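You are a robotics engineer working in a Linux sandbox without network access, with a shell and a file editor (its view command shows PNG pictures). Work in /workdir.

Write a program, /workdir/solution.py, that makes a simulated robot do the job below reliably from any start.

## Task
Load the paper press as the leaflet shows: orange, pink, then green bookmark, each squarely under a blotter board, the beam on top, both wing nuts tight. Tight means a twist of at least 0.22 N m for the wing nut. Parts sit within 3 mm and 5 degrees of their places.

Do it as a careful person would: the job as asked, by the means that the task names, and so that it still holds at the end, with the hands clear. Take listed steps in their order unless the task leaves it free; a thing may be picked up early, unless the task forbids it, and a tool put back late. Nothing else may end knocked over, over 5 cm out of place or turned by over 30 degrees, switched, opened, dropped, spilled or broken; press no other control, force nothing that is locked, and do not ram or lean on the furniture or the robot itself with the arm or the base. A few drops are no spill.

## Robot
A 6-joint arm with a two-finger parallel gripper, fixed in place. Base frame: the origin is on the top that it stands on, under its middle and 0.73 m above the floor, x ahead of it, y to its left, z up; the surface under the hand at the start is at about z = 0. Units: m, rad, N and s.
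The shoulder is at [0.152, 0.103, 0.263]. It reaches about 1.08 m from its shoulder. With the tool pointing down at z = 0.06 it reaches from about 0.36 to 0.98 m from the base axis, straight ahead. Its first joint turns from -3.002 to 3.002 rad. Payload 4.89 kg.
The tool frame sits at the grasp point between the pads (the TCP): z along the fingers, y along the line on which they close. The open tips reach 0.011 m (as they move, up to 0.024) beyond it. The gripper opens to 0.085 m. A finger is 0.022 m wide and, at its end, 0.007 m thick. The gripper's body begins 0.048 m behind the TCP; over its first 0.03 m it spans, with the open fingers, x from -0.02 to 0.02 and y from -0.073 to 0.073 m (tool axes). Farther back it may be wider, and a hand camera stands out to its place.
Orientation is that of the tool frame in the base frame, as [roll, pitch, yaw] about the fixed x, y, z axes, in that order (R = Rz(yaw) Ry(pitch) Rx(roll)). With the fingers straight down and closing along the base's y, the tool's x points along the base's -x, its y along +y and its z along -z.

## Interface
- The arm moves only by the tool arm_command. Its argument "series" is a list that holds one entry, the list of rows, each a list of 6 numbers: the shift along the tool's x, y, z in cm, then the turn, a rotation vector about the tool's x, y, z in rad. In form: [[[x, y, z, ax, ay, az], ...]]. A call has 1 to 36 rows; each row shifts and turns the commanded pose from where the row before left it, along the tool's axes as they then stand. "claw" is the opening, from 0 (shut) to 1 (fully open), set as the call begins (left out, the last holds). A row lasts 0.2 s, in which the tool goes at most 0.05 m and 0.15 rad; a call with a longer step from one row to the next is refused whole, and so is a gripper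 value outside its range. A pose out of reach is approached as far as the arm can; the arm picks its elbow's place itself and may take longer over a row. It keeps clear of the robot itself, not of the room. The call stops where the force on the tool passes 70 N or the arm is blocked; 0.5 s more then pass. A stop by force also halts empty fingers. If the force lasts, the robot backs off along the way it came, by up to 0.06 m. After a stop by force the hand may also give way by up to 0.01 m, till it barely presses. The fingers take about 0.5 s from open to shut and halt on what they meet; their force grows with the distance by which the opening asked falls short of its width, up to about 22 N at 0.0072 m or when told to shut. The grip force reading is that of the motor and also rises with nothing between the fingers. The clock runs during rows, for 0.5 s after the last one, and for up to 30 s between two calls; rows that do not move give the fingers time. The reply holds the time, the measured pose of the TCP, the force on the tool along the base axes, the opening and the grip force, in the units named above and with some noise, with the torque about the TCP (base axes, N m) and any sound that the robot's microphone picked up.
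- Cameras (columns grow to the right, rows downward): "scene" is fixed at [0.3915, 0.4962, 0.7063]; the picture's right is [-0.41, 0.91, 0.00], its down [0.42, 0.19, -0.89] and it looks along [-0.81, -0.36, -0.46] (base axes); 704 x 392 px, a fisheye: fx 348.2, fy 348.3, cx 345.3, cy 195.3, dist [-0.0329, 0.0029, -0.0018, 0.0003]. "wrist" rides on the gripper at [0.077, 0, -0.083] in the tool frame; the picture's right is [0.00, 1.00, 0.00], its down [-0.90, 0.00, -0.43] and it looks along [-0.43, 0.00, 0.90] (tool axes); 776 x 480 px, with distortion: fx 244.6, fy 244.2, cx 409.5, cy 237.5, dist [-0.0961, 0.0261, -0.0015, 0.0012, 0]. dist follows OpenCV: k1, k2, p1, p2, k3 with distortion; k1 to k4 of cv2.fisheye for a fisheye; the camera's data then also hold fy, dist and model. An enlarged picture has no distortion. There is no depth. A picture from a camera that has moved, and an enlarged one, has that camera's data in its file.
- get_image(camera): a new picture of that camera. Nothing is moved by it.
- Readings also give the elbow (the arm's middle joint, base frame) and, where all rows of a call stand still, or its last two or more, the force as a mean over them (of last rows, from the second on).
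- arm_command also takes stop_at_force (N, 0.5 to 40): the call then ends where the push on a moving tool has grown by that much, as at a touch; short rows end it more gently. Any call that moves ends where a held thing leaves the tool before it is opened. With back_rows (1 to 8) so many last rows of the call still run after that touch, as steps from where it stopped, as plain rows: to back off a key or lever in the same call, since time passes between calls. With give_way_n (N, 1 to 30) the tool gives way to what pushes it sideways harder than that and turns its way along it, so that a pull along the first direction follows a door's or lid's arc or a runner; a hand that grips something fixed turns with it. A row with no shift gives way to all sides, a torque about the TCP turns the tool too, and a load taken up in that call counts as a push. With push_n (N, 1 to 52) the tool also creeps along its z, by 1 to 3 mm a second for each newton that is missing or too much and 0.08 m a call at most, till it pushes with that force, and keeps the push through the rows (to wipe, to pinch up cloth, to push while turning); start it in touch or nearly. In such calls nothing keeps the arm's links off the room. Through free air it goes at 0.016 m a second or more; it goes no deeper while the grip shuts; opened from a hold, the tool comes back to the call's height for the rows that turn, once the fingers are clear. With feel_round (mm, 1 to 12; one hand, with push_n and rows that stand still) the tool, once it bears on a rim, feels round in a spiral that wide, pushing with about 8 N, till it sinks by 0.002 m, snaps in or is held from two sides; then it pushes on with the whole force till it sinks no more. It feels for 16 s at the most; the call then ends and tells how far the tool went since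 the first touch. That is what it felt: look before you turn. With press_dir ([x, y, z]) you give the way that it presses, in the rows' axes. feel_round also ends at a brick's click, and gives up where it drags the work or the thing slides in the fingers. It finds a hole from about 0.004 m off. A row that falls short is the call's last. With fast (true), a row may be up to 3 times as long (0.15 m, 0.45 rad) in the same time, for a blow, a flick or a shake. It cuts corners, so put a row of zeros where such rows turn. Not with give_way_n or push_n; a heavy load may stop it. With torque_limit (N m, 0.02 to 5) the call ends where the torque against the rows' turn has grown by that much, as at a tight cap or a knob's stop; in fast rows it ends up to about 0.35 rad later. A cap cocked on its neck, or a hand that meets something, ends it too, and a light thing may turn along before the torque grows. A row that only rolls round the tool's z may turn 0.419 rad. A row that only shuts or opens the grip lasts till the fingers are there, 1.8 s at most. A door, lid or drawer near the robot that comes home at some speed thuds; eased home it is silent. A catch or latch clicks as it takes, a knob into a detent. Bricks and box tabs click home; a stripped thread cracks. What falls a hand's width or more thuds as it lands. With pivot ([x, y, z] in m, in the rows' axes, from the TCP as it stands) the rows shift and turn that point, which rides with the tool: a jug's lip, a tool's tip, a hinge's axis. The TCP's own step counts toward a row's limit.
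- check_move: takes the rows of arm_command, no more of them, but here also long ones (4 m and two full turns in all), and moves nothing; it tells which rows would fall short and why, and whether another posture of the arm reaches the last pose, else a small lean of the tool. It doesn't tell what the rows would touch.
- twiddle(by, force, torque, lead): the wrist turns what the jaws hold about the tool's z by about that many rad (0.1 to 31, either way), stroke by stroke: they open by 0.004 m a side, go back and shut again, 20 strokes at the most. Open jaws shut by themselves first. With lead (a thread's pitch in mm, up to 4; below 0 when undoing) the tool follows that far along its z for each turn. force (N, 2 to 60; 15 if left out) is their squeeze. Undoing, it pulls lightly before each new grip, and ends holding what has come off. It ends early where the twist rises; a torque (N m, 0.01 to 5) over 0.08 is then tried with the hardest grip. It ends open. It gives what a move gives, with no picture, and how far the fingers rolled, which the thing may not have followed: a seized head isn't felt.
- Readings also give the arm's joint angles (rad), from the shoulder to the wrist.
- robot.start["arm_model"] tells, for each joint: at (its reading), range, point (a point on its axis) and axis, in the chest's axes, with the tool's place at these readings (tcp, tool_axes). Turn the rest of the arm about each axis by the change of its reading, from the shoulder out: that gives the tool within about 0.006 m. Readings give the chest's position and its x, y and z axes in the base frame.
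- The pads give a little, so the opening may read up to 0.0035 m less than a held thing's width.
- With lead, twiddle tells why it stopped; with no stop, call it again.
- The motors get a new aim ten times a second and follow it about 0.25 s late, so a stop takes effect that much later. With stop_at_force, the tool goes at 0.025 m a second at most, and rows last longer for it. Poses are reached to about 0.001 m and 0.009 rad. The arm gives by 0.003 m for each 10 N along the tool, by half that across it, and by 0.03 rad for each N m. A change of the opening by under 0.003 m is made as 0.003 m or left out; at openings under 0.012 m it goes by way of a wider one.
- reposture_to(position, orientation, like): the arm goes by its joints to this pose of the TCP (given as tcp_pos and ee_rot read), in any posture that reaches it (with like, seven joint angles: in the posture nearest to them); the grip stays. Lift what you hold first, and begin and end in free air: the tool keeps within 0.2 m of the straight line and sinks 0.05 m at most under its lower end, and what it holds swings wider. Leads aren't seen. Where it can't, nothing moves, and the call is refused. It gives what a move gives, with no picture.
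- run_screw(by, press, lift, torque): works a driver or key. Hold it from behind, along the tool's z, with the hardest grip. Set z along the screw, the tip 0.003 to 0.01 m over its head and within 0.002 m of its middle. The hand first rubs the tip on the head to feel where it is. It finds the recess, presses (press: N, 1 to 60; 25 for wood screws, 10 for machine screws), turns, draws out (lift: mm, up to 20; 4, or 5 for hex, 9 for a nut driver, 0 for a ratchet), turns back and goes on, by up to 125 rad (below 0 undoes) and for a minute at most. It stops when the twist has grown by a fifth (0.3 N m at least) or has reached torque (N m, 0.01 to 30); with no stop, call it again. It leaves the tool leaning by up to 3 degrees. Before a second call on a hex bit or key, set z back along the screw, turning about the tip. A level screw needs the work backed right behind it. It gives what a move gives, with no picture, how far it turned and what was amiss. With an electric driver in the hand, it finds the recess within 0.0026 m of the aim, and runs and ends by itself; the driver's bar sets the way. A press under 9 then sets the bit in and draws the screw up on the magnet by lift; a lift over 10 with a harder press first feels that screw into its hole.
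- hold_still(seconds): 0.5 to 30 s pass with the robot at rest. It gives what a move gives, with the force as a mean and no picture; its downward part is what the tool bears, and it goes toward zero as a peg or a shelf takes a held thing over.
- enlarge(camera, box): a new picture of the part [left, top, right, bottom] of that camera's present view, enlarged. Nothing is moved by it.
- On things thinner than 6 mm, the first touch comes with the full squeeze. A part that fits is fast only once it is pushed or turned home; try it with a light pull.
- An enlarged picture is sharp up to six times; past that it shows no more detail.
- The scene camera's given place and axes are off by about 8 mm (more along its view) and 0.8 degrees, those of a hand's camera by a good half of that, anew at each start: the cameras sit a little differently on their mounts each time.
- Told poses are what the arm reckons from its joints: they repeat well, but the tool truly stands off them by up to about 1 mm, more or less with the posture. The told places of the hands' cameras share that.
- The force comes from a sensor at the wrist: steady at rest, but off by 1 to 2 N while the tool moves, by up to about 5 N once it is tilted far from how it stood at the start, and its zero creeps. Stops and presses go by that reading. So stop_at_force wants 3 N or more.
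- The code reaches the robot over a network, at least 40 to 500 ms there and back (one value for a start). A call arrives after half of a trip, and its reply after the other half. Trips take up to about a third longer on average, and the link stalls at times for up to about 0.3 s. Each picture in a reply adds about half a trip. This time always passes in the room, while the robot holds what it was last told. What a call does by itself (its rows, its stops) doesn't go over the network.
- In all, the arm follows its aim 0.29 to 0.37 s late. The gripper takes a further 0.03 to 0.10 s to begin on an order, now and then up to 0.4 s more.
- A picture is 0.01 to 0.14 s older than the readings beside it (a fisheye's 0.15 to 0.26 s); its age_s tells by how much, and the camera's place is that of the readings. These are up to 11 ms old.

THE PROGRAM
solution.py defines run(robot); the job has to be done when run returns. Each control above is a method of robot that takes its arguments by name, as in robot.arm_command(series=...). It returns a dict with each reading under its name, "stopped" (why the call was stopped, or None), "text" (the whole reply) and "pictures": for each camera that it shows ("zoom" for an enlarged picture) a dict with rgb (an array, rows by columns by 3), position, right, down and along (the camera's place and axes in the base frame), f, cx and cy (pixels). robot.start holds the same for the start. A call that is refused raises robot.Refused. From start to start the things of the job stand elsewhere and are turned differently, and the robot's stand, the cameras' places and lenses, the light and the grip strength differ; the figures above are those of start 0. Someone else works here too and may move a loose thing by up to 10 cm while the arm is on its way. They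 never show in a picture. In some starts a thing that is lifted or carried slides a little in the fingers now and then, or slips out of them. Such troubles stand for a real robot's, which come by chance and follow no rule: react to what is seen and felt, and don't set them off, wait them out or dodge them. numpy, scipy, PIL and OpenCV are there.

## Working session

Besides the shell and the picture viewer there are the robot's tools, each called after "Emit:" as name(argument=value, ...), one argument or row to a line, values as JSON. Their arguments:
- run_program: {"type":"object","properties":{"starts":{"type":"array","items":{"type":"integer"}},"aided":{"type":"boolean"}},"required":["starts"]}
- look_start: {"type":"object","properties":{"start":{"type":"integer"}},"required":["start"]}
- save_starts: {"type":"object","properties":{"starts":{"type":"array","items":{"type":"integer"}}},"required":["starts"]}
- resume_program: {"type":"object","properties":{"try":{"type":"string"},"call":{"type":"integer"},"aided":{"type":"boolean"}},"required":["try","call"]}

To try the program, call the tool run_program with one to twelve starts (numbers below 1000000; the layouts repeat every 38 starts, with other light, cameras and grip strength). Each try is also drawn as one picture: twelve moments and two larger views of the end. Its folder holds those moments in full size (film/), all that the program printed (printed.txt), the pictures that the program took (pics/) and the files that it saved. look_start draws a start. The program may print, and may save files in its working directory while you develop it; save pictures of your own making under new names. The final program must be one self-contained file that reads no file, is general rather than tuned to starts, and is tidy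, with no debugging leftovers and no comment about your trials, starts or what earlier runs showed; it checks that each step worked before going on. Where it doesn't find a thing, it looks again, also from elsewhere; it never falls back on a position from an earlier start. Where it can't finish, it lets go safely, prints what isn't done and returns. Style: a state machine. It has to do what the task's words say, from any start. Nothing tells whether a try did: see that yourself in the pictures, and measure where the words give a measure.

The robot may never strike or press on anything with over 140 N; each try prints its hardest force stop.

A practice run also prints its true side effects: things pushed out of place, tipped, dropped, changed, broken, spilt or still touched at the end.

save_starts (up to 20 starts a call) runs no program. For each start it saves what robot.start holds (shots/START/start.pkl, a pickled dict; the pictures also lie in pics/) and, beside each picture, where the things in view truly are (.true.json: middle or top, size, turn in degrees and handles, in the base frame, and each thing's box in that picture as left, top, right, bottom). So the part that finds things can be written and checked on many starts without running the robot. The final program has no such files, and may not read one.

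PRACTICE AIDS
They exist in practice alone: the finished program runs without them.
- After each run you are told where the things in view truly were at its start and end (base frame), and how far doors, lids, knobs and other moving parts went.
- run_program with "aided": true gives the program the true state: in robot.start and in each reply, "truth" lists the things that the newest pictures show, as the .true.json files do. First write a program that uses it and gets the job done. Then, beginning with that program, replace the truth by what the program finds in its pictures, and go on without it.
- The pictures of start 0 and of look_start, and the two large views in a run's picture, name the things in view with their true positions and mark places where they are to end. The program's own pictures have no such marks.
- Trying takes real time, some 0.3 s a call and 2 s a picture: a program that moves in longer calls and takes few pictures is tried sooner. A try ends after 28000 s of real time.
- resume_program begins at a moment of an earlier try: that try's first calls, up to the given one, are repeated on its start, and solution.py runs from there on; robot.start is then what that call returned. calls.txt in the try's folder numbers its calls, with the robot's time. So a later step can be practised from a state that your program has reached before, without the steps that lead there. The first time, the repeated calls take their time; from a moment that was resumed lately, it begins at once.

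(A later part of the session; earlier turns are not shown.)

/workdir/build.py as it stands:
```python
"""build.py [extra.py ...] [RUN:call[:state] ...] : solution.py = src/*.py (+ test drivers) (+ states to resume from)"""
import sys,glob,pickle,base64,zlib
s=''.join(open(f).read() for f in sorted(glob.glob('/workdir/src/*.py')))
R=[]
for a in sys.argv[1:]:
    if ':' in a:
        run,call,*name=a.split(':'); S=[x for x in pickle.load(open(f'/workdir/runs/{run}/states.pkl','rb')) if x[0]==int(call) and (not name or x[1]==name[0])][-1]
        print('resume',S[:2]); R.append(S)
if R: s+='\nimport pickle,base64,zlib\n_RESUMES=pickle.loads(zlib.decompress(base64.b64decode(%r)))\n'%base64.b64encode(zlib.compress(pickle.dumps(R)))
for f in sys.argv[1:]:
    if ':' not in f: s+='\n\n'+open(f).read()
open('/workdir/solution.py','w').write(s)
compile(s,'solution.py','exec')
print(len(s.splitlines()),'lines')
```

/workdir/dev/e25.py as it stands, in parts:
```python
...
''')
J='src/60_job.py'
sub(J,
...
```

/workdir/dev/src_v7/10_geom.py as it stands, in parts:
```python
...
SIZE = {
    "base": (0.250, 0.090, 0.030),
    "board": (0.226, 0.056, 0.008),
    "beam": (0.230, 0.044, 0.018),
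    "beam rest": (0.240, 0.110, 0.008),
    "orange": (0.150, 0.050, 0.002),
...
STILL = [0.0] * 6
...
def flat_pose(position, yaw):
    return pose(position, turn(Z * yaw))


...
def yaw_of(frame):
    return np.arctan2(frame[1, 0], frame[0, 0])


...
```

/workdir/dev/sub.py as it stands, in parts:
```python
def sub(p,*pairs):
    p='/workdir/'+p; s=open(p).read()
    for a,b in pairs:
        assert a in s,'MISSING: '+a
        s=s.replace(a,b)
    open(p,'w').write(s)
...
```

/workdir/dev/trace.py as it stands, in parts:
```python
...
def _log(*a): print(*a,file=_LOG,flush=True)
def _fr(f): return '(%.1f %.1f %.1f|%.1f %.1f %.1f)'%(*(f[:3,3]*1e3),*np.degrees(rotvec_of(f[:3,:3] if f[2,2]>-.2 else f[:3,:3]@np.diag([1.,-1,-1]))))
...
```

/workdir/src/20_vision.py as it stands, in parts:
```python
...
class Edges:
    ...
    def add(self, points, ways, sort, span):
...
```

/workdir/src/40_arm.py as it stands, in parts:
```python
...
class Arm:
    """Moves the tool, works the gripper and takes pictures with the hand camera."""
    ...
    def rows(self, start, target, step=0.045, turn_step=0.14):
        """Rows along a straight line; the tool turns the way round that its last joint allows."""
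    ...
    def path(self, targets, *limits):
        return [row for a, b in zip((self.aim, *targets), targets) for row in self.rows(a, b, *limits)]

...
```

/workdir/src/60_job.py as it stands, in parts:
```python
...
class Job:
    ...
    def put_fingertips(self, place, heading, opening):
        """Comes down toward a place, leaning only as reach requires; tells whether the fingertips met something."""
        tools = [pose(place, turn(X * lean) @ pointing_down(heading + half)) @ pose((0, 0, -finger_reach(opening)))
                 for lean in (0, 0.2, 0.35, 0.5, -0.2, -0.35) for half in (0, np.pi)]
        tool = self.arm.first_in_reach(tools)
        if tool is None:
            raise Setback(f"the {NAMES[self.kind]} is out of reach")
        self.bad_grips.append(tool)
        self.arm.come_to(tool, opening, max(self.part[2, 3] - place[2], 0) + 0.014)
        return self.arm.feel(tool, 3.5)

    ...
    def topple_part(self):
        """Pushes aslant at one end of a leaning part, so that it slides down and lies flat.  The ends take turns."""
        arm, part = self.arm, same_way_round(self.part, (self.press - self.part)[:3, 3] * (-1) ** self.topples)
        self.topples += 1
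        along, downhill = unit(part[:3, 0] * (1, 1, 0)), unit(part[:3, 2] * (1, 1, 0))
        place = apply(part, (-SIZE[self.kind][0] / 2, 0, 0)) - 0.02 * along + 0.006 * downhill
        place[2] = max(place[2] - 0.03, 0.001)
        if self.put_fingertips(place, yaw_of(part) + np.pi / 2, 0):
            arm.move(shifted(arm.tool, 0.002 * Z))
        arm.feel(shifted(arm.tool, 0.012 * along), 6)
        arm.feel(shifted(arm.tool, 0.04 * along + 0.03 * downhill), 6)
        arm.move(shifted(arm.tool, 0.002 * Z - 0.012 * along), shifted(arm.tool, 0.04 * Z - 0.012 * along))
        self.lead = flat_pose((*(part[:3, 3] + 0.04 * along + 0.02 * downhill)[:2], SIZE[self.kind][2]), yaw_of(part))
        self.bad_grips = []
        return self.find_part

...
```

```bash
cd /workdir && python - <<'E'
import sys; sys.path.insert(0,'dev')
from sub import *
sub('src/60_job.py',('for lean in (0, 0.2, 0.35, 0.5, -0.2, -0.35) for half','for lean in (0, 0.35, 0.55, -0.3) for half'),
('''        self.lead = flat_pose((*(part[:3, 3] + 0.04 * along + 0.02 * downhill)[:2], SIZE[self.kind][2]), yaw_of(part))
''','''        middle = part[:3, 3] + 0.04 * along + 0.02 * downhill
        self.lead = flat_pose((*middle[:2], SIZE[self.kind][2]), yaw_of(self.part))
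'''))
E
awk 'length>120{print FILENAME": "FNR}' src/*.py; ls dev/x_*.py; for f in dev/x_drop*.py; do echo "## $f"; cat $f; done 2>/dev/null | head -90
```

```text
dev/x_cal.py
dev/x_drag.py
dev/x_dragfirst.py
dev/x_drop.py
dev/x_free.py
dev/x_map.py
dev/x_pinch.py
dev/x_reach.py
dev/x_reach2.py
dev/x_reach3.py
dev/x_set.py
dev/x_static.py
dev/x_stick.py
dev/x_stop.py
dev/x_stop2.py
dev/x_sup.py
dev/x_thread.py
dev/x_wig.py
## dev/x_drop.py
# dev: skip the nuts, and let each part fall once somewhere between the lane and its seat
PATIENCE=32
_rng=[]; _dropped=set()
_choose=Job.choose
def _choose2(s):
    if s.press is not None and s.stacked: return None
    if s.press is not None and s.layers==0: s.standing=[pose((1,1,0))]*2
    return _choose(s)
_choose2.__name__='choose'; Job.choose=_choose2
_lay=Job.lay_part
def lay_part(s):
    if not _rng: _rng.append(np.random.default_rng(int(abs(s.arm.first_view.tool[:3,3]).sum()*1e5)))
    r=_rng[0]; arm=s.arm
    if s.layers in _dropped: return _lay(s)
    _dropped.add(s.layers); side=s.side_of(s.part); u=r.uniform(0,.085)*side
    lift=CARRY_LIFT if s.kind in BOOKMARKS else STUD_TOP-stack_height(s.layers)+.012
    off=flat_pose((r.normal(0,.003),u,0),r.normal(0,.05))
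    goal=s.seat(s.layers+1,lift)@off@inverse(arm.held)
    arm.move(shifted(arm.tool,Z*(goal[2,3]-arm.tool[2,3])),goal)
    _log('DROP %d %s %.0f'%(s.layers,s.kind,u*1e3))
    arm.grip(arm.opening+.012)
    raise Setback('no drop')
Job.lay_part=lay_part
```

```bash
cd /workdir && cat > dev/x_drop2.py <<'E'
# dev: let each flat part fall once early in its carry; stop when stacked
PATIENCE=60
_rng=[]; _dropped=set(); _armed=[]
_choose=Job.choose
def _choose2(s):
    if s.press is not None and s.stacked: print('STACKED'); return None
    return _choose(s)
_choose2.__name__='choose'; Job.choose=_choose2
_carry=Job.carry
def _carry2(s,goal):
    if not _rng: _rng.append(np.random.default_rng(int(abs(s.press[:3,3]).sum()*1e7)))
    if s.layers not in _dropped: _armed.append(s); _dropped.add(s.layers)
    try: return _carry(s,goal)
    finally: _armed.clear()
Job.carry=_carry2
_cmd=Arm.command
def _cmd2(a,rows,opening=None,**o):
    if _armed and len(rows)>3 and 'stop_at_force' not in o:
        s=_armed.pop(); k=int(_rng[0].integers(1,max(2,int(.7*len(rows))+1))); f=_rng[0].uniform()
        _cmd(a,list(rows[:k])+[np.array(rows[k])*f])
        _log('DROP %d %s row %d/%d'%(s.layers,s.kind,k,len(rows)),_fr(a.load))
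        return _cmd(a,[np.array(rows[k])*.3,STILL],a.opening+.012)
    return _cmd(a,rows,opening,**o)
Arm.command=_cmd2
_print=print
def print(*a):
    if 'slipped' not in str(a): _print(*a)
E
python build.py dev/trace.py dev/x_drop2.py
```

```text
2169 lines
```

Emit:
run_program(
  starts=[304,307,310,313,316,319,322,325,328,331,334,337],
  aided=true,
)

```text
start 304: the program crashed; ended at 0 s after 0 calls; force stops 0; side effects: none; picture: runs/067_start304/film.png
truly, at the start (base frame, m): press base middle [0.252, -0.547, 0.046], turned -87.0 degrees; orange bookmark middle [0.302, -0.27, 0.017], turned -78.0 degrees; blotter board middle [0.208, -0.827, 0.02], turned -88.0 degrees; pink bookmark middle [0.383, -0.253, 0.017], turned -78.0 degrees; blotter board middle [0.29, -0.824, 0.02], turned -88.0 degrees; green bookmark middle [0.222, -0.288, 0.017], turned -78.0 degrees; blotter board middle [0.372, -0.821, 0.02], turned -88.0 degrees; press beam middle [0.416, -0.512, 0.017], turned -85.0 degrees; wing nut middle [0.352, -0.667, 0.009], turned -85.0 degrees; wing nut middle [0.09, -0.628, 0.009], turned -162.0 degrees
truly, at the end (base frame, m): press base middle [0.252, -0.547, 0.046], turned -87.0 degrees; orange bookmark middle [0.302, -0.27, 0.017], turned -78.0 degrees; blotter board middle [0.208, -0.827, 0.02], turned -88.0 degrees; pink bookmark middle [0.383, -0.253, 0.017], turned -78.0 degrees; blotter board middle [0.29, -0.824, 0.02], turned -88.0 degrees; green bookmark middle [0.222, -0.288, 0.017], turned -78.0 degrees; blotter board middle [0.372, -0.821, 0.02], turned -88.0 degrees; press beam middle [0.416, -0.512, 0.017], turned -85.0 degrees; wing nut middle [0.352, -0.667, 0.009], turned -85.0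 degrees; wing nut middle [0.09, -0.628, 0.009], turned -162.0 degrees
Traceback (most recent call last):
  File "solution.py", line 2132, in run
    try: _run(_Count(robot))
         ~~~~^^^^^^^^^^^^^^^
  File "solution.py", line 2030, in run
    job = Job(robot)
  File "solution.py", line 2110, in _init2
    if _RESUMES is None: return _init(s,robot)
                                ~~~~~^^^^^^^^^
  File "solution.py", line 1215, in __init__
    self.arm = Arm(robot)
               ~~~^^^^^^^
  File "solution.py", line 849, in __init__
    self.note(robot.start)
    ~~~~~~~~~^^^^^^^^^^^^^
  File "solution.py", line 2062, in _note2
    _log('      #%d t%.1f %s w%.1f g%.1f F%s Tz%.3f q6 %.2f %s'%(_N[0],r['time_s'],_fr(s.tool),s.opening*1e3,s.squeeze,s.force,s.torque[2],s.roll,' / '.join(extra)))
    ~~~~^^^^^^^^^^^^^^^^^^^^^^^^^^^^^^^^^^^^^^^^^^^^^^^^^^^^^^^^^^^^^^^^^^^^^^^^^^^^^^^^^^^^^^^^^^^^^^^^^^^^^^^^^^^^^^^^^^^^^^^^^^^^^^^^^^^^^^^^^^^^^^^^^^^^^^^^^^^^^
  File "solution.py", line 2048, in _log
    def _log(*a): print(*a,file=_LOG,flush=True)
                  ~~~~~^^^^^^^^^^^^^^^^^^^^^^^^^
TypeError: print() got an unexpected keyword argument 'file'

During handling of the above exception, another exception occurred:

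Traceback (most recent call last):
  File "solution.py", line 2133, in run
    except Exception: _log(_tb.format_exc()); print(_tb.format_exc()[-500:])
                      ~~~~^^^^^^^^^^^^^^^^^^
  File "solution.py", line 2048, in _log
    def _log(*a): print(*a,file=_LOG,flush=True)
                  ~~~~~^^^^^^^^^^^^^^^^^^^^^^^^^
TypeError: print() got an unexpected keyword argument 'file'

start 307: the program crashed; ended at 0 s after 0 calls; force stops 0; side effects: none; picture: runs/067_start307/film.png
truly, at the start (base frame, m): press base middle [0.246, -0.53, 0.046], turned -87.0 degrees; orange bookmark middle [0.296, -0.27, 0.017], turned -77.0 degrees; blotter board middle [0.227, -0.846, 0.02], turned -79.0 degrees; pink bookmark middle [0.376, -0.251, 0.017], turned -77.0 degrees; blotter board middle [0.308, -0.831, 0.02], turned -79.0 degrees; green bookmark middle [0.216, -0.289, 0.017], turned -77.0 degrees; blotter board middle [0.388, -0.816, 0.02], turned -79.0 degrees; press beam middle [0.415, -0.53, 0.017], turned -90.0 degrees; wing nut middle [0.351, -0.439, 0.017], turned 69.0 degrees; wing nut middle [0.131, -0.556, 0.009], turned 4.0 degrees
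truly, at the end (base frame, m): press base middle [0.246, -0.53, 0.046], turned -87.0 degrees; orange bookmark middle [0.296, -0.27, 0.017], turned -77.0 degrees; blotter board middle [0.227, -0.846, 0.02], turned -79.0 degrees; pink bookmark middle [0.376, -0.251, 0.017], turned -77.0 degrees; blotter board middle [0.308, -0.831, 0.02], turned -79.0 degrees; green bookmark middle [0.216, -0.289, 0.017], turned -77.0 degrees; blotter board middle [0.388, -0.816, 0.02], turned -79.0 degrees; press beam middle [0.415, -0.53, 0.017], turned -90.0 degrees; wing nut middle [0.351, -0.439, 0.017], turned 69.0 degrees; wing nut middle [0.131, -0.556, 0.009], turned 4.0 degrees
Traceback (most recent call last):
  File "solution.py", line 2132, in run
    try: _run(_Count(robot))
         ~~~~^^^^^^^^^^^^^^^
  File "solution.py", line 2030, in run
    job = Job(robot)
  File "solution.py", line 2110, in _init2
    if _RESUMES is None: return _init(s,robot)
                                ~~~~~^^^^^^^^^
  File "solution.py", line 1215, in __init__
    self.arm = Arm(robot)
               ~~~^^^^^^^
  File "solution.py", line 849, in __init__
    self.note(robot.start)
    ~~~~~~~~~^^^^^^^^^^^^^
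  File "solution.py", line 2062, in _note2
    _log('      #%d t%.1f %s w%.1f g%.1f F%s Tz%.3f q6 %.2f %s'%(_N[0],r['time_s'],_fr(s.tool),s.opening*1e3,s.squeeze,s.force,s.torque[2],s.roll,' / '.join(extra)))
    ~~~~^^^^^^^^^^^^^^^^^^^^^^^^^^^^^^^^^^^^^^^^^^^^^^^^^^^^^^^^^^^^^^^^^^^^^^^^^^^^^^^^^^^^^^^^^^^^^^^^^^^^^^^^^^^^^^^^^^^^^^^^^^^^^^^^^^^^^^^^^^^^^^^^^^^^^^^^^^^^^
  File "solution.py", line 2048, in _log
    def _log(*a): print(*a,file=_LOG,flush=True)
                  ~~~~~^^^^^^^^^^^^^^^^^^^^^^^^^
TypeError: print() got an unexpected keyword argument 'file'

During handling of the above exception, another exception occurred:

Traceback (most recent call last):
  File "solution.py", line 2133, in run
    except Exception: _log(_tb.format_exc()); print(_tb.format_exc()[-500:])
                      ~~~~^^^^^^^^^^^^^^^^^^
  File "solution.py", line 2048, in _log
    def _log(*a): print(*a,file=_LOG,flush=True)
                  ~~~~~^^^^^^^^^^^^^^^^^^^^^^^^^
TypeError: print() got an unexpected keyword argument 'file'

start 310: the program crashed; ended at 0 s after 0 calls; force stops 0; side effects: none; picture: runs/067_start310/film.png
truly, at the start (base frame, m): press base middle [0.245, -0.48, 0.046], turned -90.0 degrees; orange bookmark middle [0.319, -0.24, 0.017], turned -98.0 degrees; blotter board middle [0.241, -0.762, 0.02], turned -92.0 degrees; pink bookmark middle [0.4, -0.251, 0.017], turned -98.0 degrees; blotter board middle [0.323, -0.765, 0.02], turned -92.0 degrees; green bookmark middle [0.238, -0.228, 0.017], turned -98.0 degrees; blotter board middle [0.405, -0.768, 0.02], turned -92.0 degrees; press beam middle [0.415, -0.48, 0.017], turned -90.0 degrees; wing nut middle [0.119, -0.385, 0.009], turned 102.0 degrees; wing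 nut middle [0.34, -0.585, 0.017], turned 150.0 degrees; blotter rest middle [0.323, -0.765, 0.008], turned -92.0 degrees; beam rest middle [0.385, -0.48, 0.008], turned -90.0 degrees
truly, at the end (base frame, m): press base middle [0.245, -0.48, 0.046], turned -90.0 degrees; orange bookmark middle [0.319, -0.24, 0.017], turned -98.0 degrees; blotter board middle [0.241, -0.762, 0.02], turned -92.0 degrees; pink bookmark middle [0.4, -0.251, 0.017], turned -98.0 degrees; blotter board middle [0.323, -0.765, 0.02], turned -92.0 degrees; green bookmark middle [0.238, -0.228, 0.017], turned -98.0 degrees; blotter board middle [0.405, -0.768, 0.02], turned -92.0 degrees; press beam middle [0.415, -0.48, 0.017], turned -90.0 degrees; wing nut middle [0.119, -0.385, 0.009], turned 102.0 degrees; wing nut middle [0.34, -0.585, 0.017], turned 150.0 degrees; blotter rest middle [0.323, -0.765, 0.008], turned -92.0 degrees; beam rest middle [0.385, -0.48, 0.008], turned -90.0 degrees
Traceback (most recent call last):
  File "solution.py", line 2132, in run
    try: _run(_Count(robot))
         ~~~~^^^^^^^^^^^^^^^
  File "solution.py", line 2030, in run
    job = Job(robot)
  File "solution.py", line 2110, in _init2
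    if _RESUMES is None: return _init(s,robot)
                                ~~~~~^^^^^^^^^
  File "solution.py", line 1215, in __init__
    self.arm = Arm(robot)
               ~~~^^^^^^^
  File "solution.py", line 849, in __init__
    self.note(robot.start)
    ~~~~~~~~~^^^^^^^^^^^^^
  File "solution.py", line 2062, in _note2
    _log('      #%d t%.1f %s w%.1f g%.1f F%s Tz%.3f q6 %.2f %s'%(_N[0],r['time_s'],_fr(s.tool),s.opening*1e3,s.squeeze,s.force,s.torque[2],s.roll,' / '.join(extra)))
    ~~~~^^^^^^^^^^^^^^^^^^^^^^^^^^^^^^^^^^^^^^^^^^^^^^^^^^^^^^^^^^^^^^^^^^^^^^^^^^^^^^^^^^^^^^^^^^^^^^^^^^^^^^^^^^^^^^^^^^^^^^^^^^^^^^^^^^^^^^^^^^^^^^^^^^^^^^^^^^^^^
  File "solution.py", line 2048, in _log
    def _log(*a): print(*a,file=_LOG,flush=True)
                  ~~~~~^^^^^^^^^^^^^^^^^^^^^^^^^
TypeError: print() got an unexpected keyword argument 'file'

During handling of the above exception, another exception occurred:

Traceback (most recent call last):
  File "solution.py", line 2133, in run
    except Exception: _log(_tb.format_exc()); print(_tb.format_exc()[-500:])
                      ~~~~^^^^^^^^^^^^^^^^^^
  File "solution.py", line 2048, in _log
    def _log(*a): print(*a,file=_LOG,flush=True)
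                  ~~~~~^^^^^^^^^^^^^^^^^^^^^^^^^
TypeError: print() got an unexpected keyword argument 'file'

start 313: the program crashed; ended at 0 s after 0 calls; force stops 0; side effects: none; picture: runs/067_start313/film.png
truly, at the start (base frame, m): press base middle [0.245, -0.53, 0.046], turned -90.0 degrees; orange bookmark middle [0.289, -0.285, 0.017], turned -87.0 degrees; blotter board middle [0.237, -0.793, 0.02], turned -96.0 degrees; pink bookmark middle [0.371, -0.28, 0.017], turned -87.0 degrees; blotter board middle [0.319, -0.802, 0.02], turned -96.0 degrees; green bookmark middle [0.207, -0.289, 0.017], turned -87.0 degrees; blotter board middle [0.4, -0.811, 0.02], turned -96.0 degrees; press beam middle [0.417, -0.509, 0.017], turned -87.0 degrees; wing nut middle [0.137, -0.475, 0.009], turned -80.0 degrees; wing nut middle [0.324, -0.525, 0.009], turned 121.0 degrees; bookmark rest middle [0.289, -0.285, 0.008], turned -87.0 degrees; beam rest middle [0.387, -0.51, 0.008], turned -87.0 degrees; press leaflet middle [0.565, -0.519, 0.133], turned -91.0 degrees
truly, at the end (base frame, m): press base middle [0.245, -0.53, 0.046], turned -90.0 degrees; orange bookmark middle [0.289, -0.285, 0.017], turned -87.0 degrees; blotter board middle [0.237, -0.793, 0.02], turned -96.0 degrees; pink bookmark middle [0.371, -0.28, 0.017], turned -87.0 degrees; blotter board middle [0.319, -0.802, 0.02], turned -96.0 degrees; green bookmark middle [0.207, -0.289, 0.017], turned -87.0 degrees; blotter board middle [0.4, -0.811, 0.02], turned -96.0 degrees; press beam middle [0.417, -0.509, 0.017], turned -87.0 degrees; wing nut middle [0.137, -0.475, 0.009], turned -80.0 degrees; wing nut middle [0.324, -0.525, 0.009], turned 121.0 degrees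; bookmark rest middle [0.289, -0.285, 0.008], turned -87.0 degrees; beam rest middle [0.387, -0.51, 0.008], turned -87.0 degrees; press leaflet middle [0.565, -0.519, 0.133], turned -91.0 degrees
Traceback (most recent call last):
  File "solution.py", line 2132, in run
    try: _run(_Count(robot))
         ~~~~^^^^^^^^^^^^^^^
  File "solution.py", line 2030, in run
    job = Job(robot)
  File "solution.py", line 2110, in _init2
    if _RESUMES is None: return _init(s,robot)
                                ~~~~~^^^^^^^^^
  File "solution.py", line 1215, in __init__
    self.arm = Arm(robot)
               ~~~^^^^^^^
  File "solution.py", line 849, in __init__
    self.note(robot.start)
    ~~~~~~~~~^^^^^^^^^^^^^
  File "solution.py", line 2062, in _note2
    _log('      #%d t%.1f %s w%.1f g%.1f F%s Tz%.3f q6 %.2f %s'%(_N[0],r['time_s'],_fr(s.tool),s.opening*1e3,s.squeeze,s.force,s.torque[2],s.roll,' / '.join(extra)))
    ~~~~^^^^^^^^^^^^^^^^^^^^^^^^^^^^^^^^^^^^^^^^^^^^^^^^^^^^^^^^^^^^^^^^^^^^^^^^^^^^^^^^^^^^^^^^^^^^^^^^^^^^^^^^^^^^^^^^^^^^^^^^^^^^^^^^^^^^^^^^^^^^^^^^^^^^^^^^^^^^^
  File "solution.py", line 2048, in _log
    def _log(*a): print(*a,file=_LOG,flush=True)
                  ~~~~~^^^^^^^^^^^^^^^^^^^^^^^^^
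TypeError: print() got an unexpected keyword argument 'file'

During handling of the above exception, another exception occurred:

Traceback (most recent call last):
  File "solution.py", line 2133, in run
    except Exception: _log(_tb.format_exc()); print(_tb.format_exc()[-500:])
                      ~~~~^^^^^^^^^^^^^^^^^^
  File "solution.py", line 2048, in _log
    def _log(*a): print(*a,file=_LOG,flush=True)
                  ~~~~~^^^^^^^^^^^^^^^^^^^^^^^^^
TypeError: print() got an unexpected keyword argument 'file'

start 316: the program crashed; ended at 0 s after 0 calls; force stops 0; side effects: none; picture: runs/067_start316/film.png
truly, at the start (base frame, m): press base middle [0.245, -0.43, 0.046], turned -90.0 degrees; orange bookmark middle [0.29, -0.186, 0.017], turned -86.0 degrees; blotter board middle [0.245, -0.715, 0.02], turned -89.0 degrees; pink bookmark middle [0.372, -0.181, 0.017], turned -86.0 degrees; blotter board middle [0.327, -0.714, 0.02], turned -89.0 degrees; green bookmark middle [0.208, -0.191, 0.017], turned -86.0 degrees; blotter board middle [0.409, -0.713, 0.02], turned -89.0 degrees; press beam middle [0.415, -0.43, 0.017], turned -90.0 degrees; wing nut middle [0.113, -0.503, 0.009], turned 173.0 degrees; wing nut middle [0.337, -0.57, 0.011], turned -174.0 degrees; beam rest middle [0.385, -0.43, 0.008], turned -90.0 degrees; press leaflet middle [0.565, -0.413, 0.133], turned -90.0 degrees; bookmark rest middle [0.29, -0.186, 0.008], turned -86.0 degrees; blotter rest middle [0.327, -0.714, 0.008], turned -89.0 degrees
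truly, at the end (base frame, m): press base middle [0.245, -0.43, 0.046], turned -90.0 degrees; orange bookmark middle [0.29, -0.186, 0.017], turned -86.0 degrees; blotter board middle [0.245, -0.715, 0.02], turned -89.0 degrees; pink bookmark middle [0.372, -0.181, 0.017], turned -86.0 degrees; blotter board middle [0.327, -0.714, 0.02], turned -89.0 degrees; green bookmark middle [0.208, -0.191, 0.017], turned -86.0 degrees; blotter board middle [0.409, -0.713, 0.02], turned -89.0 degrees; press beam middle [0.415, -0.43, 0.017], turned -90.0 degrees; wing nut middle [0.113, -0.503, 0.009], turned 173.0 degrees; wing nut middle [0.337, -0.57, 0.011], turned -174.0 degrees; beam rest middle [0.385, -0.43, 0.008], turned -90.0 degrees; press leaflet middle [0.565, -0.413, 0.133], turned -90.0 degrees; bookmark rest middle [0.29, -0.186, 0.008], turned -86.0 degrees; blotter rest middle [0.327, -0.714, 0.008], turned -89.0 degrees
Traceback (most recent call last):
  File "solution.py", line 2132, in run
    try: _run(_Count(robot))
         ~~~~^^^^^^^^^^^^^^^
  File "solution.py", line 2030, in run
    job = Job(robot)
  File "solution.py", line 2110, in _init2
    if _RESUMES is None: return _init(s,robot)
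                                ~~~~~^^^^^^^^^
  File "solution.py", line 1215, in __init__
    self.arm = Arm(robot)
               ~~~^^^^^^^
  File "solution.py", line 849, in __init__
    self.note(robot.start)
    ~~~~~~~~~^^^^^^^^^^^^^
  File "solution.py", line 2062, in _note2
    _log('      #%d t%.1f %s w%.1f g%.1f F%s Tz%.3f q6 %.2f %s'%(_N[0],r['time_s'],_fr(s.tool),s.opening*1e3,s.squeeze,s.force,s.torque[2],s.roll,' / '.join(extra)))
    ~~~~^^^^^^^^^^^^^^^^^^^^^^^^^^^^^^^^^^^^^^^^^^^^^^^^^^^^^^^^^^^^^^^^^^^^^^^^^^^^^^^^^^^^^^^^^^^^^^^^^^^^^^^^^^^^^^^^^^^^^^^^^^^^^^^^^^^^^^^^^^^^^^^^^^^^^^^^^^^^^
  File "solution.py", line 2048, in _log
    def _log(*a): print(*a,file=_LOG,flush=True)
                  ~~~~~^^^^^^^^^^^^^^^^^^^^^^^^^
TypeError: print() got an unexpected keyword argument 'file'

During handling of the above exception, another exception occurred:

Traceback (most recent call last):
  File "solution.py", line 2133, in run
    except Exception: _log(_tb.format_exc()); print(_tb.format_exc()[-500:])
                      ~~~~^^^^^^^^^^^^^^^^^^
  File "solution.py", line 2048, in _log
    def _log(*a): print(*a,file=_LOG,flush=True)
                  ~~~~~^^^^^^^^^^^^^^^^^^^^^^^^^
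TypeError: print() got an unexpected keyword argument 'file'

start 319: the program crashed; ended at 0 s after 0 calls; force stops 0; side effects: none; picture: runs/067_start319/film.png
truly, at the start (base frame, m): press base middle [0.245, -0.53, 0.046], turned -90.0 degrees; orange bookmark middle [0.301, -0.274, 0.017], turned -92.0 degrees; blotter board middle [0.234, -0.808, 0.02], turned -88.0 degrees; pink bookmark middle [0.383, -0.278, 0.017], turned -92.0 degrees; blotter board middle [0.316, -0.805, 0.02], turned -88.0 degrees; green bookmark middle [0.22, -0.271, 0.017], turned -92.0 degrees; blotter board middle [0.397, -0.802, 0.02], turned -88.0 degrees; press beam middle [0.419, -0.53, 0.017], turned -95.0 degrees; wing nut middle [0.337, -0.544, 0.017], turned -89.0 degrees; wing nut middle [0.127, -0.7, 0.009], turned 166.0 degrees
truly, at the end (base frame, m): press base middle [0.245, -0.53, 0.046], turned -90.0 degrees; orange bookmark middle [0.301, -0.274, 0.017], turned -92.0 degrees; blotter board middle [0.234, -0.808, 0.02], turned -88.0 degrees; pink bookmark middle [0.383, -0.278, 0.017], turned -92.0 degrees; blotter board middle [0.316, -0.805, 0.02], turned -88.0 degrees; green bookmark middle [0.22, -0.271, 0.017], turned -92.0 degrees; blotter board middle [0.397, -0.802, 0.02], turned -88.0 degrees; press beam middle [0.419, -0.53, 0.017], turned -95.0 degrees; wing nut middle [0.337, -0.544, 0.017], turned -89.0 degrees; wing nut middle [0.127, -0.7, 0.009], turned 166.0 degrees
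Traceback (most recent call last):
  File "solution.py", line 2132, in run
    try: _run(_Count(robot))
         ~~~~^^^^^^^^^^^^^^^
  File "solution.py", line 2030, in run
    job = Job(robot)
  File "solution.py", line 2110, in _init2
    if _RESUMES is None: return _init(s,robot)
                                ~~~~~^^^^^^^^^
  File "solution.py", line 1215, in __init__
    self.arm = Arm(robot)
               ~~~^^^^^^^
  File "solution.py", line 849, in __init__
    self.note(robot.start)
    ~~~~~~~~~^^^^^^^^^^^^^
  File "solution.py", line 2062, in _note2
    _log('      #%d t%.1f %s w%.1f g%.1f F%s Tz%.3f q6 %.2f %s'%(_N[0],r['time_s'],_fr(s.tool),s.opening*1e3,s.squeeze,s.force,s.torque[2],s.roll,' / '.join(extra)))
    ~~~~^^^^^^^^^^^^^^^^^^^^^^^^^^^^^^^^^^^^^^^^^^^^^^^^^^^^^^^^^^^^^^^^^^^^^^^^^^^^^^^^^^^^^^^^^^^^^^^^^^^^^^^^^^^^^^^^^^^^^^^^^^^^^^^^^^^^^^^^^^^^^^^^^^^^^^^^^^^^^
  File "solution.py", line 2048, in _log
    def _log(*a): print(*a,file=_LOG,flush=True)
                  ~~~~~^^^^^^^^^^^^^^^^^^^^^^^^^
TypeError: print() got an unexpected keyword argument 'file'

During handling of the above exception, another exception occurred:

Traceback (most recent call last):
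  File "solution.py", line 2133, in run
    except Exception: _log(_tb.format_exc()); print(_tb.format_exc()[-500:])
                      ~~~~^^^^^^^^^^^^^^^^^^
  File "solution.py", line 2048, in _log
    def _log(*a): print(*a,file=_LOG,flush=True)
                  ~~~~~^^^^^^^^^^^^^^^^^^^^^^^^^
TypeError: print() got an unexpected keyword argument 'file'

start 322: the program crashed; ended at 0 s after 0 calls; force stops 0; side effects: none; picture: runs/067_start322/film.png
truly, at the start (base frame, m): press base middle [0.245, -0.53, 0.046], turned -90.0 degrees; orange bookmark middle [0.315, -0.285, 0.017], turned -90.0 degrees; blotter board middle [0.229, -0.819, 0.02], turned -88.0 degrees; pink bookmark middle [0.397, -0.285, 0.017], turned -90.0 degrees; blotter board middle [0.311, -0.817, 0.02], turned -88.0 degrees; green bookmark middle [0.233, -0.285, 0.017], turned -90.0 degrees; blotter board middle [0.393, -0.814, 0.02], turned -88.0 degrees; press beam middle [0.417, -0.52, 0.017], turned -88.0 degrees; wing nut middle [0.319, -0.608, 0.009], turned -130.0 degrees; wing nut middle [0.145, -0.359, 0.009], turned -20.0 degrees
truly, at the end (base frame, m): press base middle [0.245, -0.53, 0.046], turned -90.0 degrees; orange bookmark middle [0.315, -0.285, 0.017], turned -90.0 degrees; blotter board middle [0.229, -0.819, 0.02], turned -88.0 degrees; pink bookmark middle [0.397, -0.285, 0.017], turned -90.0 degrees; blotter board middle [0.311, -0.817, 0.02], turned -88.0 degrees; green bookmark middle [0.233, -0.285, 0.017], turned -90.0 degrees; blotter board middle [0.393, -0.814, 0.02], turned -88.0 degrees; press beam middle [0.417, -0.52, 0.017], turned -88.0 degrees; wing nut middle [0.319, -0.608, 0.009], turned -130.0 degrees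; wing nut middle [0.145, -0.359, 0.009], turned -20.0 degrees
Traceback (most recent call last):
  File "solution.py", line 2132, in run
    try: _run(_Count(robot))
         ~~~~^^^^^^^^^^^^^^^
  File "solution.py", line 2030, in run
    job = Job(robot)
  File "solution.py", line 2110, in _init2
    if _RESUMES is None: return _init(s,robot)
                                ~~~~~^^^^^^^^^
  File "solution.py", line 1215, in __init__
    self.arm = Arm(robot)
               ~~~^^^^^^^
  File "solution.py", line 849, in __init__
    self.note(robot.start)
    ~~~~~~~~~^^^^^^^^^^^^^
  File "solution.py", line 2062, in _note2
    _log('      #%d t%.1f %s w%.1f g%.1f F%s Tz%.3f q6 %.2f %s'%(_N[0],r['time_s'],_fr(s.tool),s.opening*1e3,s.squeeze,s.force,s.torque[2],s.roll,' / '.join(extra)))
    ~~~~^^^^^^^^^^^^^^^^^^^^^^^^^^^^^^^^^^^^^^^^^^^^^^^^^^^^^^^^^^^^^^^^^^^^^^^^^^^^^^^^^^^^^^^^^^^^^^^^^^^^^^^^^^^^^^^^^^^^^^^^^^^^^^^^^^^^^^^^^^^^^^^^^^^^^^^^^^^^^
  File "solution.py", line 2048, in _log
    def _log(*a): print(*a,file=_LOG,flush=True)
                  ~~~~~^^^^^^^^^^^^^^^^^^^^^^^^^
TypeError: print() got an unexpected keyword argument 'file'

During handling of the above exception, another exception occurred:

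Traceback (most recent call last):
  File "solution.py", line 2133, in run
    except Exception: _log(_tb.format_exc()); print(_tb.format_exc()[-500:])
                      ~~~~^^^^^^^^^^^^^^^^^^
  File "solution.py", line 2048, in _log
    def _log(*a): print(*a,file=_LOG,flush=True)
                  ~~~~~^^^^^^^^^^^^^^^^^^^^^^^^^
TypeError: print() got an unexpected keyword argument 'file'

start 325: the program crashed; ended at 0 s after 0 calls; force stops 0; side effects: none; picture: runs/067_start325/film.png
truly, at the start (base frame, m): press base middle [0.245, -0.53, 0.046], turned -90.0 degrees; orange bookmark middle [0.32, -0.281, 0.017], turned -99.0 degrees; blotter board middle [0.204, -0.816, 0.02], turned -83.0 degrees; pink bookmark middle [0.401, -0.293, 0.017], turned -99.0 degrees; blotter board middle [0.285, -0.806, 0.02], turned -83.0 degrees; green bookmark middle [0.239, -0.268, 0.017], turned -99.0 degrees; blotter board middle [0.367, -0.796, 0.02], turned -83.0 degrees; press beam middle [0.417, -0.532, 0.017], turned -95.0 degrees; wing nut middle [0.326, -0.473, 0.009], turned 153.0 degrees; wing nut middle [0.092, -0.585, 0.009], turned -79.0 degrees; bookmark rest middle [0.32, -0.281, 0.008], turned -99.0 degrees; beam rest middle [0.387, -0.53, 0.008], turned -95.0 degrees
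truly, at the end (base frame, m): press base middle [0.245, -0.53, 0.046], turned -90.0 degrees; orange bookmark middle [0.32, -0.281, 0.017], turned -99.0 degrees; blotter board middle [0.204, -0.816, 0.02], turned -83.0 degrees; pink bookmark middle [0.401, -0.293, 0.017], turned -99.0 degrees; blotter board middle [0.285, -0.806, 0.02], turned -83.0 degrees; green bookmark middle [0.239, -0.268, 0.017], turned -99.0 degrees; blotter board middle [0.367, -0.796, 0.02], turned -83.0 degrees; press beam middle [0.417, -0.532, 0.017], turned -95.0 degrees; wing nut middle [0.326, -0.473, 0.009], turned 153.0 degrees; wing nut middle [0.092, -0.585, 0.009], turned -79.0 degrees; bookmark rest middle [0.32, -0.281, 0.008], turned -99.0 degrees; beam rest middle [0.387, -0.53, 0.008], turned -95.0 degrees
Traceback (most recent call last):
  File "solution.py", line 2132, in run
    try: _run(_Count(robot))
         ~~~~^^^^^^^^^^^^^^^
  File "solution.py", line 2030, in run
    job = Job(robot)
  File "solution.py", line 2110, in _init2
    if _RESUMES is None: return _init(s,robot)
                                ~~~~~^^^^^^^^^
  File "solution.py", line 1215, in __init__
    self.arm = Arm(robot)
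               ~~~^^^^^^^
  File "solution.py", line 849, in __init__
    self.note(robot.start)
    ~~~~~~~~~^^^^^^^^^^^^^
  File "solution.py", line 2062, in _note2
    _log('      #%d t%.1f %s w%.1f g%.1f F%s Tz%.3f q6 %.2f %s'%(_N[0],r['time_s'],_fr(s.tool),s.opening*1e3,s.squeeze,s.force,s.torque[2],s.roll,' / '.join(extra)))
    ~~~~^^^^^^^^^^^^^^^^^^^^^^^^^^^^^^^^^^^^^^^^^^^^^^^^^^^^^^^^^^^^^^^^^^^^^^^^^^^^^^^^^^^^^^^^^^^^^^^^^^^^^^^^^^^^^^^^^^^^^^^^^^^^^^^^^^^^^^^^^^^^^^^^^^^^^^^^^^^^^
  File "solution.py", line 2048, in _log
    def _log(*a): print(*a,file=_LOG,flush=True)
                  ~~~~~^^^^^^^^^^^^^^^^^^^^^^^^^
TypeError: print() got an unexpected keyword argument 'file'

During handling of the above exception, another exception occurred:

Traceback (most recent call last):
  File "solution.py", line 2133, in run
    except Exception: _log(_tb.format_exc()); print(_tb.format_exc()[-500:])
                      ~~~~^^^^^^^^^^^^^^^^^^
  File "solution.py", line 2048, in _log
    def _log(*a): print(*a,file=_LOG,flush=True)
                  ~~~~~^^^^^^^^^^^^^^^^^^^^^^^^^
TypeError: print() got an unexpected keyword argument 'file'

start 328: the program crashed; ended at 0 s after 0 calls; force stops 0; side effects: none; picture: runs/067_start328/film.png
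truly, at the start (base frame, m): press base middle [0.254, -0.546, 0.046], turned -87.0 degrees; orange bookmark middle [0.299, -0.278, 0.017], turned -86.0 degrees; blotter board middle [0.233, -0.805, 0.02], turned -90.0 degrees; pink bookmark middle [0.381, -0.272, 0.017], turned -86.0 degrees; blotter board middle [0.315, -0.805, 0.02], turned -90.0 degrees; green bookmark middle [0.217, -0.284, 0.017], turned -86.0 degrees; blotter board middle [0.397, -0.806, 0.02], turned -90.0 degrees; press beam middle [0.415, -0.53, 0.017], turned -90.0 degrees; wing nut middle [0.356, -0.648, 0.017], turned -97.0 degrees; wing nut middle [0.149, -0.434, 0.009], turned 1.0 degrees; bookmark rest middle [0.299, -0.278, 0.008], turned -86.0 degrees; beam rest middle [0.385, -0.53, 0.008], turned -90.0 degrees; press leaflet middle [0.566, -0.556, 0.133], turned -90.0 degrees
truly, at the end (base frame, m): press base middle [0.254, -0.546, 0.046], turned -87.0 degrees; orange bookmark middle [0.299, -0.278, 0.017], turned -86.0 degrees; blotter board middle [0.233, -0.805, 0.02], turned -90.0 degrees; pink bookmark middle [0.381, -0.272, 0.017], turned -86.0 degrees; blotter board middle [0.315, -0.805, 0.02], turned -90.0 degrees; green bookmark middle [0.217, -0.284, 0.017], turned -86.0 degrees; blotter board middle [0.397, -0.806, 0.02], turned -90.0 degrees; press beam middle [0.415, -0.53, 0.017], turned -90.0 degrees; wing nut middle [0.356, -0.648, 0.017], turned -97.0 degrees; wing nut middle [0.149, -0.434, 0.009], turned 1.0 degrees; bookmark rest middle [0.299, -0.278, 0.008], turned -86.0 degrees; beam rest middle [0.385, -0.53, 0.008], turned -90.0 degrees; press leaflet middle [0.566, -0.556, 0.133], turned -90.0 degrees
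Traceback (most recent call last):
  File "solution.py", line 2132, in run
    try: _run(_Count(robot))
         ~~~~^^^^^^^^^^^^^^^
  File "solution.py", line 2030, in run
    job = Job(robot)
  File "solution.py", line 2110, in _init2
    if _RESUMES is None: return _init(s,robot)
                                ~~~~~^^^^^^^^^
  File "solution.py", line 1215, in __init__
    self.arm = Arm(robot)
               ~~~^^^^^^^
  File "solution.py", line 849, in __init__
    self.note(robot.start)
    ~~~~~~~~~^^^^^^^^^^^^^
  File "solution.py", line 2062, in _note2
    _log('      #%d t%.1f %s w%.1f g%.1f F%s Tz%.3f q6 %.2f %s'%(_N[0],r['time_s'],_fr(s.tool),s.opening*1e3,s.squeeze,s.force,s.torque[2],s.roll,' / '.join(extra)))
    ~~~~^^^^^^^^^^^^^^^^^^^^^^^^^^^^^^^^^^^^^^^^^^^^^^^^^^^^^^^^^^^^^^^^^^^^^^^^^^^^^^^^^^^^^^^^^^^^^^^^^^^^^^^^^^^^^^^^^^^^^^^^^^^^^^^^^^^^^^^^^^^^^^^^^^^^^^^^^^^^^
  File "solution.py", line 2048, in _log
    def _log(*a): print(*a,file=_LOG,flush=True)
                  ~~~~~^^^^^^^^^^^^^^^^^^^^^^^^^
TypeError: print() got an unexpected keyword argument 'file'

During handling of the above exception, another exception occurred:

Traceback (most recent call last):
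  File "solution.py", line 2133, in run
    except Exception: _log(_tb.format_exc()); print(_tb.format_exc()[-500:])
                      ~~~~^^^^^^^^^^^^^^^^^^
  File "solution.py", line 2048, in _log
    def _log(*a): print(*a,file=_LOG,flush=True)
                  ~~~~~^^^^^^^^^^^^^^^^^^^^^^^^^
TypeError: print() got an unexpected keyword argument 'file'

start 331: the program crashed; ended at 0 s after 0 calls; force stops 0; side effects: none; picture: runs/067_start331/film.png
truly, at the start (base frame, m): press base middle [0.249, -0.551, 0.046], turned -97.0 degrees; orange bookmark middle [0.317, -0.288, 0.017], turned -89.0 degrees; blotter board middle [0.21, -0.835, 0.02], turned -82.0 degrees; pink bookmark middle [0.399, -0.287, 0.017], turned -89.0 degrees; blotter board middle [0.291, -0.824, 0.02], turned -82.0 degrees; green bookmark middle [0.235, -0.289, 0.017], turned -89.0 degrees; blotter board middle [0.372, -0.813, 0.02], turned -82.0 degrees; press beam middle [0.415, -0.53, 0.017], turned -90.0 degrees; wing nut middle [0.349, -0.409, 0.017], turned -153.0 degrees; wing nut middle [0.355, -0.624, 0.017], turned -21.0 degrees; bookmark rest middle [0.317, -0.288, 0.008], turned -89.0 degrees; beam rest middle [0.385, -0.53, 0.008], turned -90.0 degrees; press leaflet middle [0.566, -0.538, 0.133], turned -93.0 degrees
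truly, at the end (base frame, m): press base middle [0.249, -0.551, 0.046], turned -97.0 degrees; orange bookmark middle [0.317, -0.288, 0.017], turned -89.0 degrees; blotter board middle [0.21, -0.835, 0.02], turned -82.0 degrees; pink bookmark middle [0.399, -0.287, 0.017], turned -89.0 degrees; blotter board middle [0.291, -0.824, 0.02], turned -82.0 degrees; green bookmark middle [0.235, -0.289, 0.017], turned -89.0 degrees; blotter board middle [0.372, -0.813, 0.02], turned -82.0 degrees; press beam middle [0.415, -0.53, 0.017], turned -90.0 degrees; wing nut middle [0.349, -0.409, 0.017], turned -153.0 degrees; wing nut middle [0.355, -0.624, 0.017], turned -21.0 degrees; bookmark rest middle [0.317, -0.288, 0.008], turned -89.0 degrees; beam rest middle [0.385, -0.53, 0.008], turned -90.0 degrees; press leaflet middle [0.566, -0.538, 0.133], turned -93.0 degrees
Traceback (most recent call last):
  File "solution.py", line 2132, in run
    try: _run(_Count(robot))
         ~~~~^^^^^^^^^^^^^^^
  File "solution.py", line 2030, in run
    job = Job(robot)
  File "solution.py", line 2110, in _init2
    if _RESUMES is None: return _init(s,robot)
                                ~~~~~^^^^^^^^^
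  File "solution.py", line 1215, in __init__
    self.arm = Arm(robot)
               ~~~^^^^^^^
  File "solution.py", line 849, in __init__
    self.note(robot.start)
    ~~~~~~~~~^^^^^^^^^^^^^
  File "solution.py", line 2062, in _note2
    _log('      #%d t%.1f %s w%.1f g%.1f F%s Tz%.3f q6 %.2f %s'%(_N[0],r['time_s'],_fr(s.tool),s.opening*1e3,s.squeeze,s.force,s.torque[2],s.roll,' / '.join(extra)))
    ~~~~^^^^^^^^^^^^^^^^^^^^^^^^^^^^^^^^^^^^^^^^^^^^^^^^^^^^^^^^^^^^^^^^^^^^^^^^^^^^^^^^^^^^^^^^^^^^^^^^^^^^^^^^^^^^^^^^^^^^^^^^^^^^^^^^^^^^^^^^^^^^^^^^^^^^^^^^^^^^^
  File "solution.py", line 2048, in _log
    def _log(*a): print(*a,file=_LOG,flush=True)
                  ~~~~~^^^^^^^^^^^^^^^^^^^^^^^^^
TypeError: print() got an unexpected keyword argument 'file'

During handling of the above exception, another exception occurred:

Traceback (most recent call last):
  File "solution.py", line 2133, in run
    except Exception: _log(_tb.format_exc()); print(_tb.format_exc()[-500:])
                      ~~~~^^^^^^^^^^^^^^^^^^
  File "solution.py", line 2048, in _log
    def _log(*a): print(*a,file=_LOG,flush=True)
                  ~~~~~^^^^^^^^^^^^^^^^^^^^^^^^^
TypeError: print() got an unexpected keyword argument 'file'

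start 334: the program crashed; ended at 0 s after 0 calls; force stops 0; side effects: none; picture: runs/067_start334/film.png
truly, at the start (base frame, m): press base middle [0.245, -0.58, 0.046], turned -90.0 degrees; orange bookmark middle [0.306, -0.33, 0.017], turned -92.0 degrees; blotter board middle [0.206, -0.858, 0.02], turned -84.0 degrees; pink bookmark middle [0.388, -0.333, 0.017], turned -92.0 degrees; blotter board middle [0.288, -0.849, 0.02], turned -84.0 degrees; green bookmark middle [0.224, -0.326, 0.017], turned -92.0 degrees; blotter board middle [0.369, -0.84, 0.02], turned -84.0 degrees; press beam middle [0.415, -0.58, 0.017], turned -90.0 degrees; wing nut middle [0.135, -0.507, 0.009], turned 35.0 degrees; wing nut middle [0.346, -0.445, 0.009], turned -156.0 degrees; bookmark rest middle [0.306, -0.33, 0.008], turned -92.0 degrees; beam rest middle [0.385, -0.58, 0.008], turned -90.0 degrees; press leaflet middle [0.568, -0.583, 0.133], turned -92.0 degrees
truly, at the end (base frame, m): press base middle [0.245, -0.58, 0.046], turned -90.0 degrees; orange bookmark middle [0.306, -0.33, 0.017], turned -92.0 degrees; blotter board middle [0.206, -0.858, 0.02], turned -84.0 degrees; pink bookmark middle [0.388, -0.333, 0.017], turned -92.0 degrees; blotter board middle [0.288, -0.849, 0.02], turned -84.0 degrees; green bookmark middle [0.224, -0.326, 0.017], turned -92.0 degrees; blotter board middle [0.369, -0.84, 0.02], turned -84.0 degrees; press beam middle [0.415, -0.58, 0.017], turned -90.0 degrees; wing nut middle [0.135, -0.507, 0.009], turned 35.0 degrees; wing nut middle [0.346, -0.445, 0.009], turned -156.0 degrees; bookmark rest middle [0.306, -0.33, 0.008], turned -92.0 degrees; beam rest middle [0.385, -0.58, 0.008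], turned -90.0 degrees; press leaflet middle [0.568, -0.583, 0.133], turned -92.0 degrees
Traceback (most recent call last):
  File "solution.py", line 2132, in run
    try: _run(_Count(robot))
         ~~~~^^^^^^^^^^^^^^^
  File "solution.py", line 2030, in run
    job = Job(robot)
  File "solution.py", line 2110, in _init2
    if _RESUMES is None: return _init(s,robot)
                                ~~~~~^^^^^^^^^
  File "solution.py", line 1215, in __init__
    self.arm = Arm(robot)
               ~~~^^^^^^^
  File "solution.py", line 849, in __init__
    self.note(robot.start)
    ~~~~~~~~~^^^^^^^^^^^^^
  File "solution.py", line 2062, in _note2
    _log('      #%d t%.1f %s w%.1f g%.1f F%s Tz%.3f q6 %.2f %s'%(_N[0],r['time_s'],_fr(s.tool),s.opening*1e3,s.squeeze,s.force,s.torque[2],s.roll,' / '.join(extra)))
    ~~~~^^^^^^^^^^^^^^^^^^^^^^^^^^^^^^^^^^^^^^^^^^^^^^^^^^^^^^^^^^^^^^^^^^^^^^^^^^^^^^^^^^^^^^^^^^^^^^^^^^^^^^^^^^^^^^^^^^^^^^^^^^^^^^^^^^^^^^^^^^^^^^^^^^^^^^^^^^^^^
  File "solution.py", line 2048, in _log
    def _log(*a): print(*a,file=_LOG,flush=True)
                  ~~~~~^^^^^^^^^^^^^^^^^^^^^^^^^
TypeError: print() got an unexpected keyword argument 'file'

During handling of the above exception, another exception occurred:

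Traceback (most recent call last):
  File "solution.py", line 2133, in run
    except Exception: _log(_tb.format_exc()); print(_tb.format_exc()[-500:])
                      ~~~~^^^^^^^^^^^^^^^^^^
  File "solution.py", line 2048, in _log
    def _log(*a): print(*a,file=_LOG,flush=True)
                  ~~~~~^^^^^^^^^^^^^^^^^^^^^^^^^
TypeError: print() got an unexpected keyword argument 'file'

start 337: the program crashed; ended at 0 s after 0 calls; force stops 0; side effects: none; picture: runs/067_start337/film.png
truly, at the start (base frame, m): press base middle [0.245, -0.53, 0.046], turned -90.0 degrees; orange bookmark middle [0.299, -0.275, 0.017], turned -90.0 degrees; blotter board middle [0.213, -0.833, 0.02], turned -82.0 degrees; pink bookmark middle [0.381, -0.274, 0.017], turned -90.0 degrees; blotter board middle [0.295, -0.822, 0.02], turned -82.0 degrees; green bookmark middle [0.217, -0.275, 0.017], turned -90.0 degrees; blotter board middle [0.376, -0.81, 0.02], turned -82.0 degrees; press beam middle [0.415, -0.53, 0.017], turned -90.0 degrees; wing nut middle [0.155, -0.439, 0.009], turned -146.0 degrees; wing nut middle [0.324, -0.411, 0.009], turned 91.0 degrees; bookmark rest middle [0.299, -0.275, 0.008], turned -90.0 degrees; press leaflet middle [0.566, -0.542, 0.133], turned -89.0 degrees; orange t-shirt middle [0.301, 0.053, 0.036], its own corners (two of the hem, then the upper outer ends) [[0.305, -0.026, 0.005], [0.297, 0.046, 0.005], [0.399, 0.102, 0.005], [0.224, -0.002, 0.005]], the middle of its top edge [0.324, 0.137, 0.009], 21% lying open; shirt basket middle [0.31, 0.05, 0.043], turned 0.0 degrees; beam rest middle [0.385, -0.53, 0.008], turned -90.0 degrees
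truly, at the end (base frame, m): press base middle [0.245, -0.53, 0.046], turned -90.0 degrees; orange bookmark middle [0.299, -0.275, 0.017], turned -90.0 degrees; blotter board middle [0.213, -0.833, 0.02], turned -82.0 degrees; pink bookmark middle [0.381, -0.274, 0.017], turned -90.0 degrees; blotter board middle [0.295, -0.822, 0.02], turned -82.0 degrees; green bookmark middle [0.217, -0.275, 0.017], turned -90.0 degrees; blotter board middle [0.376, -0.81, 0.02], turned -82.0 degrees; press beam middle [0.415, -0.53, 0.017], turned -90.0 degrees; wing nut middle [0.155, -0.439, 0.009], turned -146.0 degrees; wing nut middle [0.324, -0.411, 0.009], turned 91.0 degrees; bookmark rest middle [0.299, -0.275, 0.008], turned -90.0 degrees; press leaflet middle [0.566, -0.542, 0.133], turned -89.0 degrees; orange t-shirt middle [0.301, 0.053, 0.036], its own corners (two of the hem, then the upper outer ends) [[0.305, -0.026, 0.005], [0.297, 0.046, 0.005], [0.399, 0.102, 0.005], [0.224, -0.002, 0.005]], the middle of its top edge [0.324, 0.137, 0.009], 21% lying open; shirt basket middle [0.31, 0.05, 0.043], turned 0.0 degrees; beam rest middle [0.385, -0.53, 0.008], turned -90.0 degrees
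Traceback (most recent call last):
  File "solution.py", line 2132, in run
    try: _run(_Count(robot))
         ~~~~^^^^^^^^^^^^^^^
  File "solution.py", line 2030, in run
    job = Job(robot)
  File "solution.py", line 2110, in _init2
    if _RESUMES is None: return _init(s,robot)
                                ~~~~~^^^^^^^^^
  File "solution.py", line 1215, in __init__
    self.arm = Arm(robot)
               ~~~^^^^^^^
  File "solution.py", line 849, in __init__
    self.note(robot.start)
    ~~~~~~~~~^^^^^^^^^^^^^
  File "solution.py", line 2062, in _note2
    _log('      #%d t%.1f %s w%.1f g%.1f F%s Tz%.3f q6 %.2f %s'%(_N[0],r['time_s'],_fr(s.tool),s.opening*1e3,s.squeeze,s.force,s.torque[2],s.roll,' / '.join(extra)))
    ~~~~^^^^^^^^^^^^^^^^^^^^^^^^^^^^^^^^^^^^^^^^^^^^^^^^^^^^^^^^^^^^^^^^^^^^^^^^^^^^^^^^^^^^^^^^^^^^^^^^^^^^^^^^^^^^^^^^^^^^^^^^^^^^^^^^^^^^^^^^^^^^^^^^^^^^^^^^^^^^^
  File "solution.py", line 2048, in _log
    def _log(*a): print(*a,file=_LOG,flush=True)
                  ~~~~~^^^^^^^^^^^^^^^^^^^^^^^^^
TypeError: print() got an unexpected keyword argument 'file'

During handling of the above exception, another exception occurred:

Traceback (most recent call last):
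  File "solution.py", line 2133, in run
    except Exception: _log(_tb.format_exc()); print(_tb.format_exc()[-500:])
                      ~~~~^^^^^^^^^^^^^^^^^^
  File "solution.py", line 2048, in _log
    def _log(*a): print(*a,file=_LOG,flush=True)
                  ~~~~~^^^^^^^^^^^^^^^^^^^^^^^^^
TypeError: print() got an unexpected keyword argument 'file'
```

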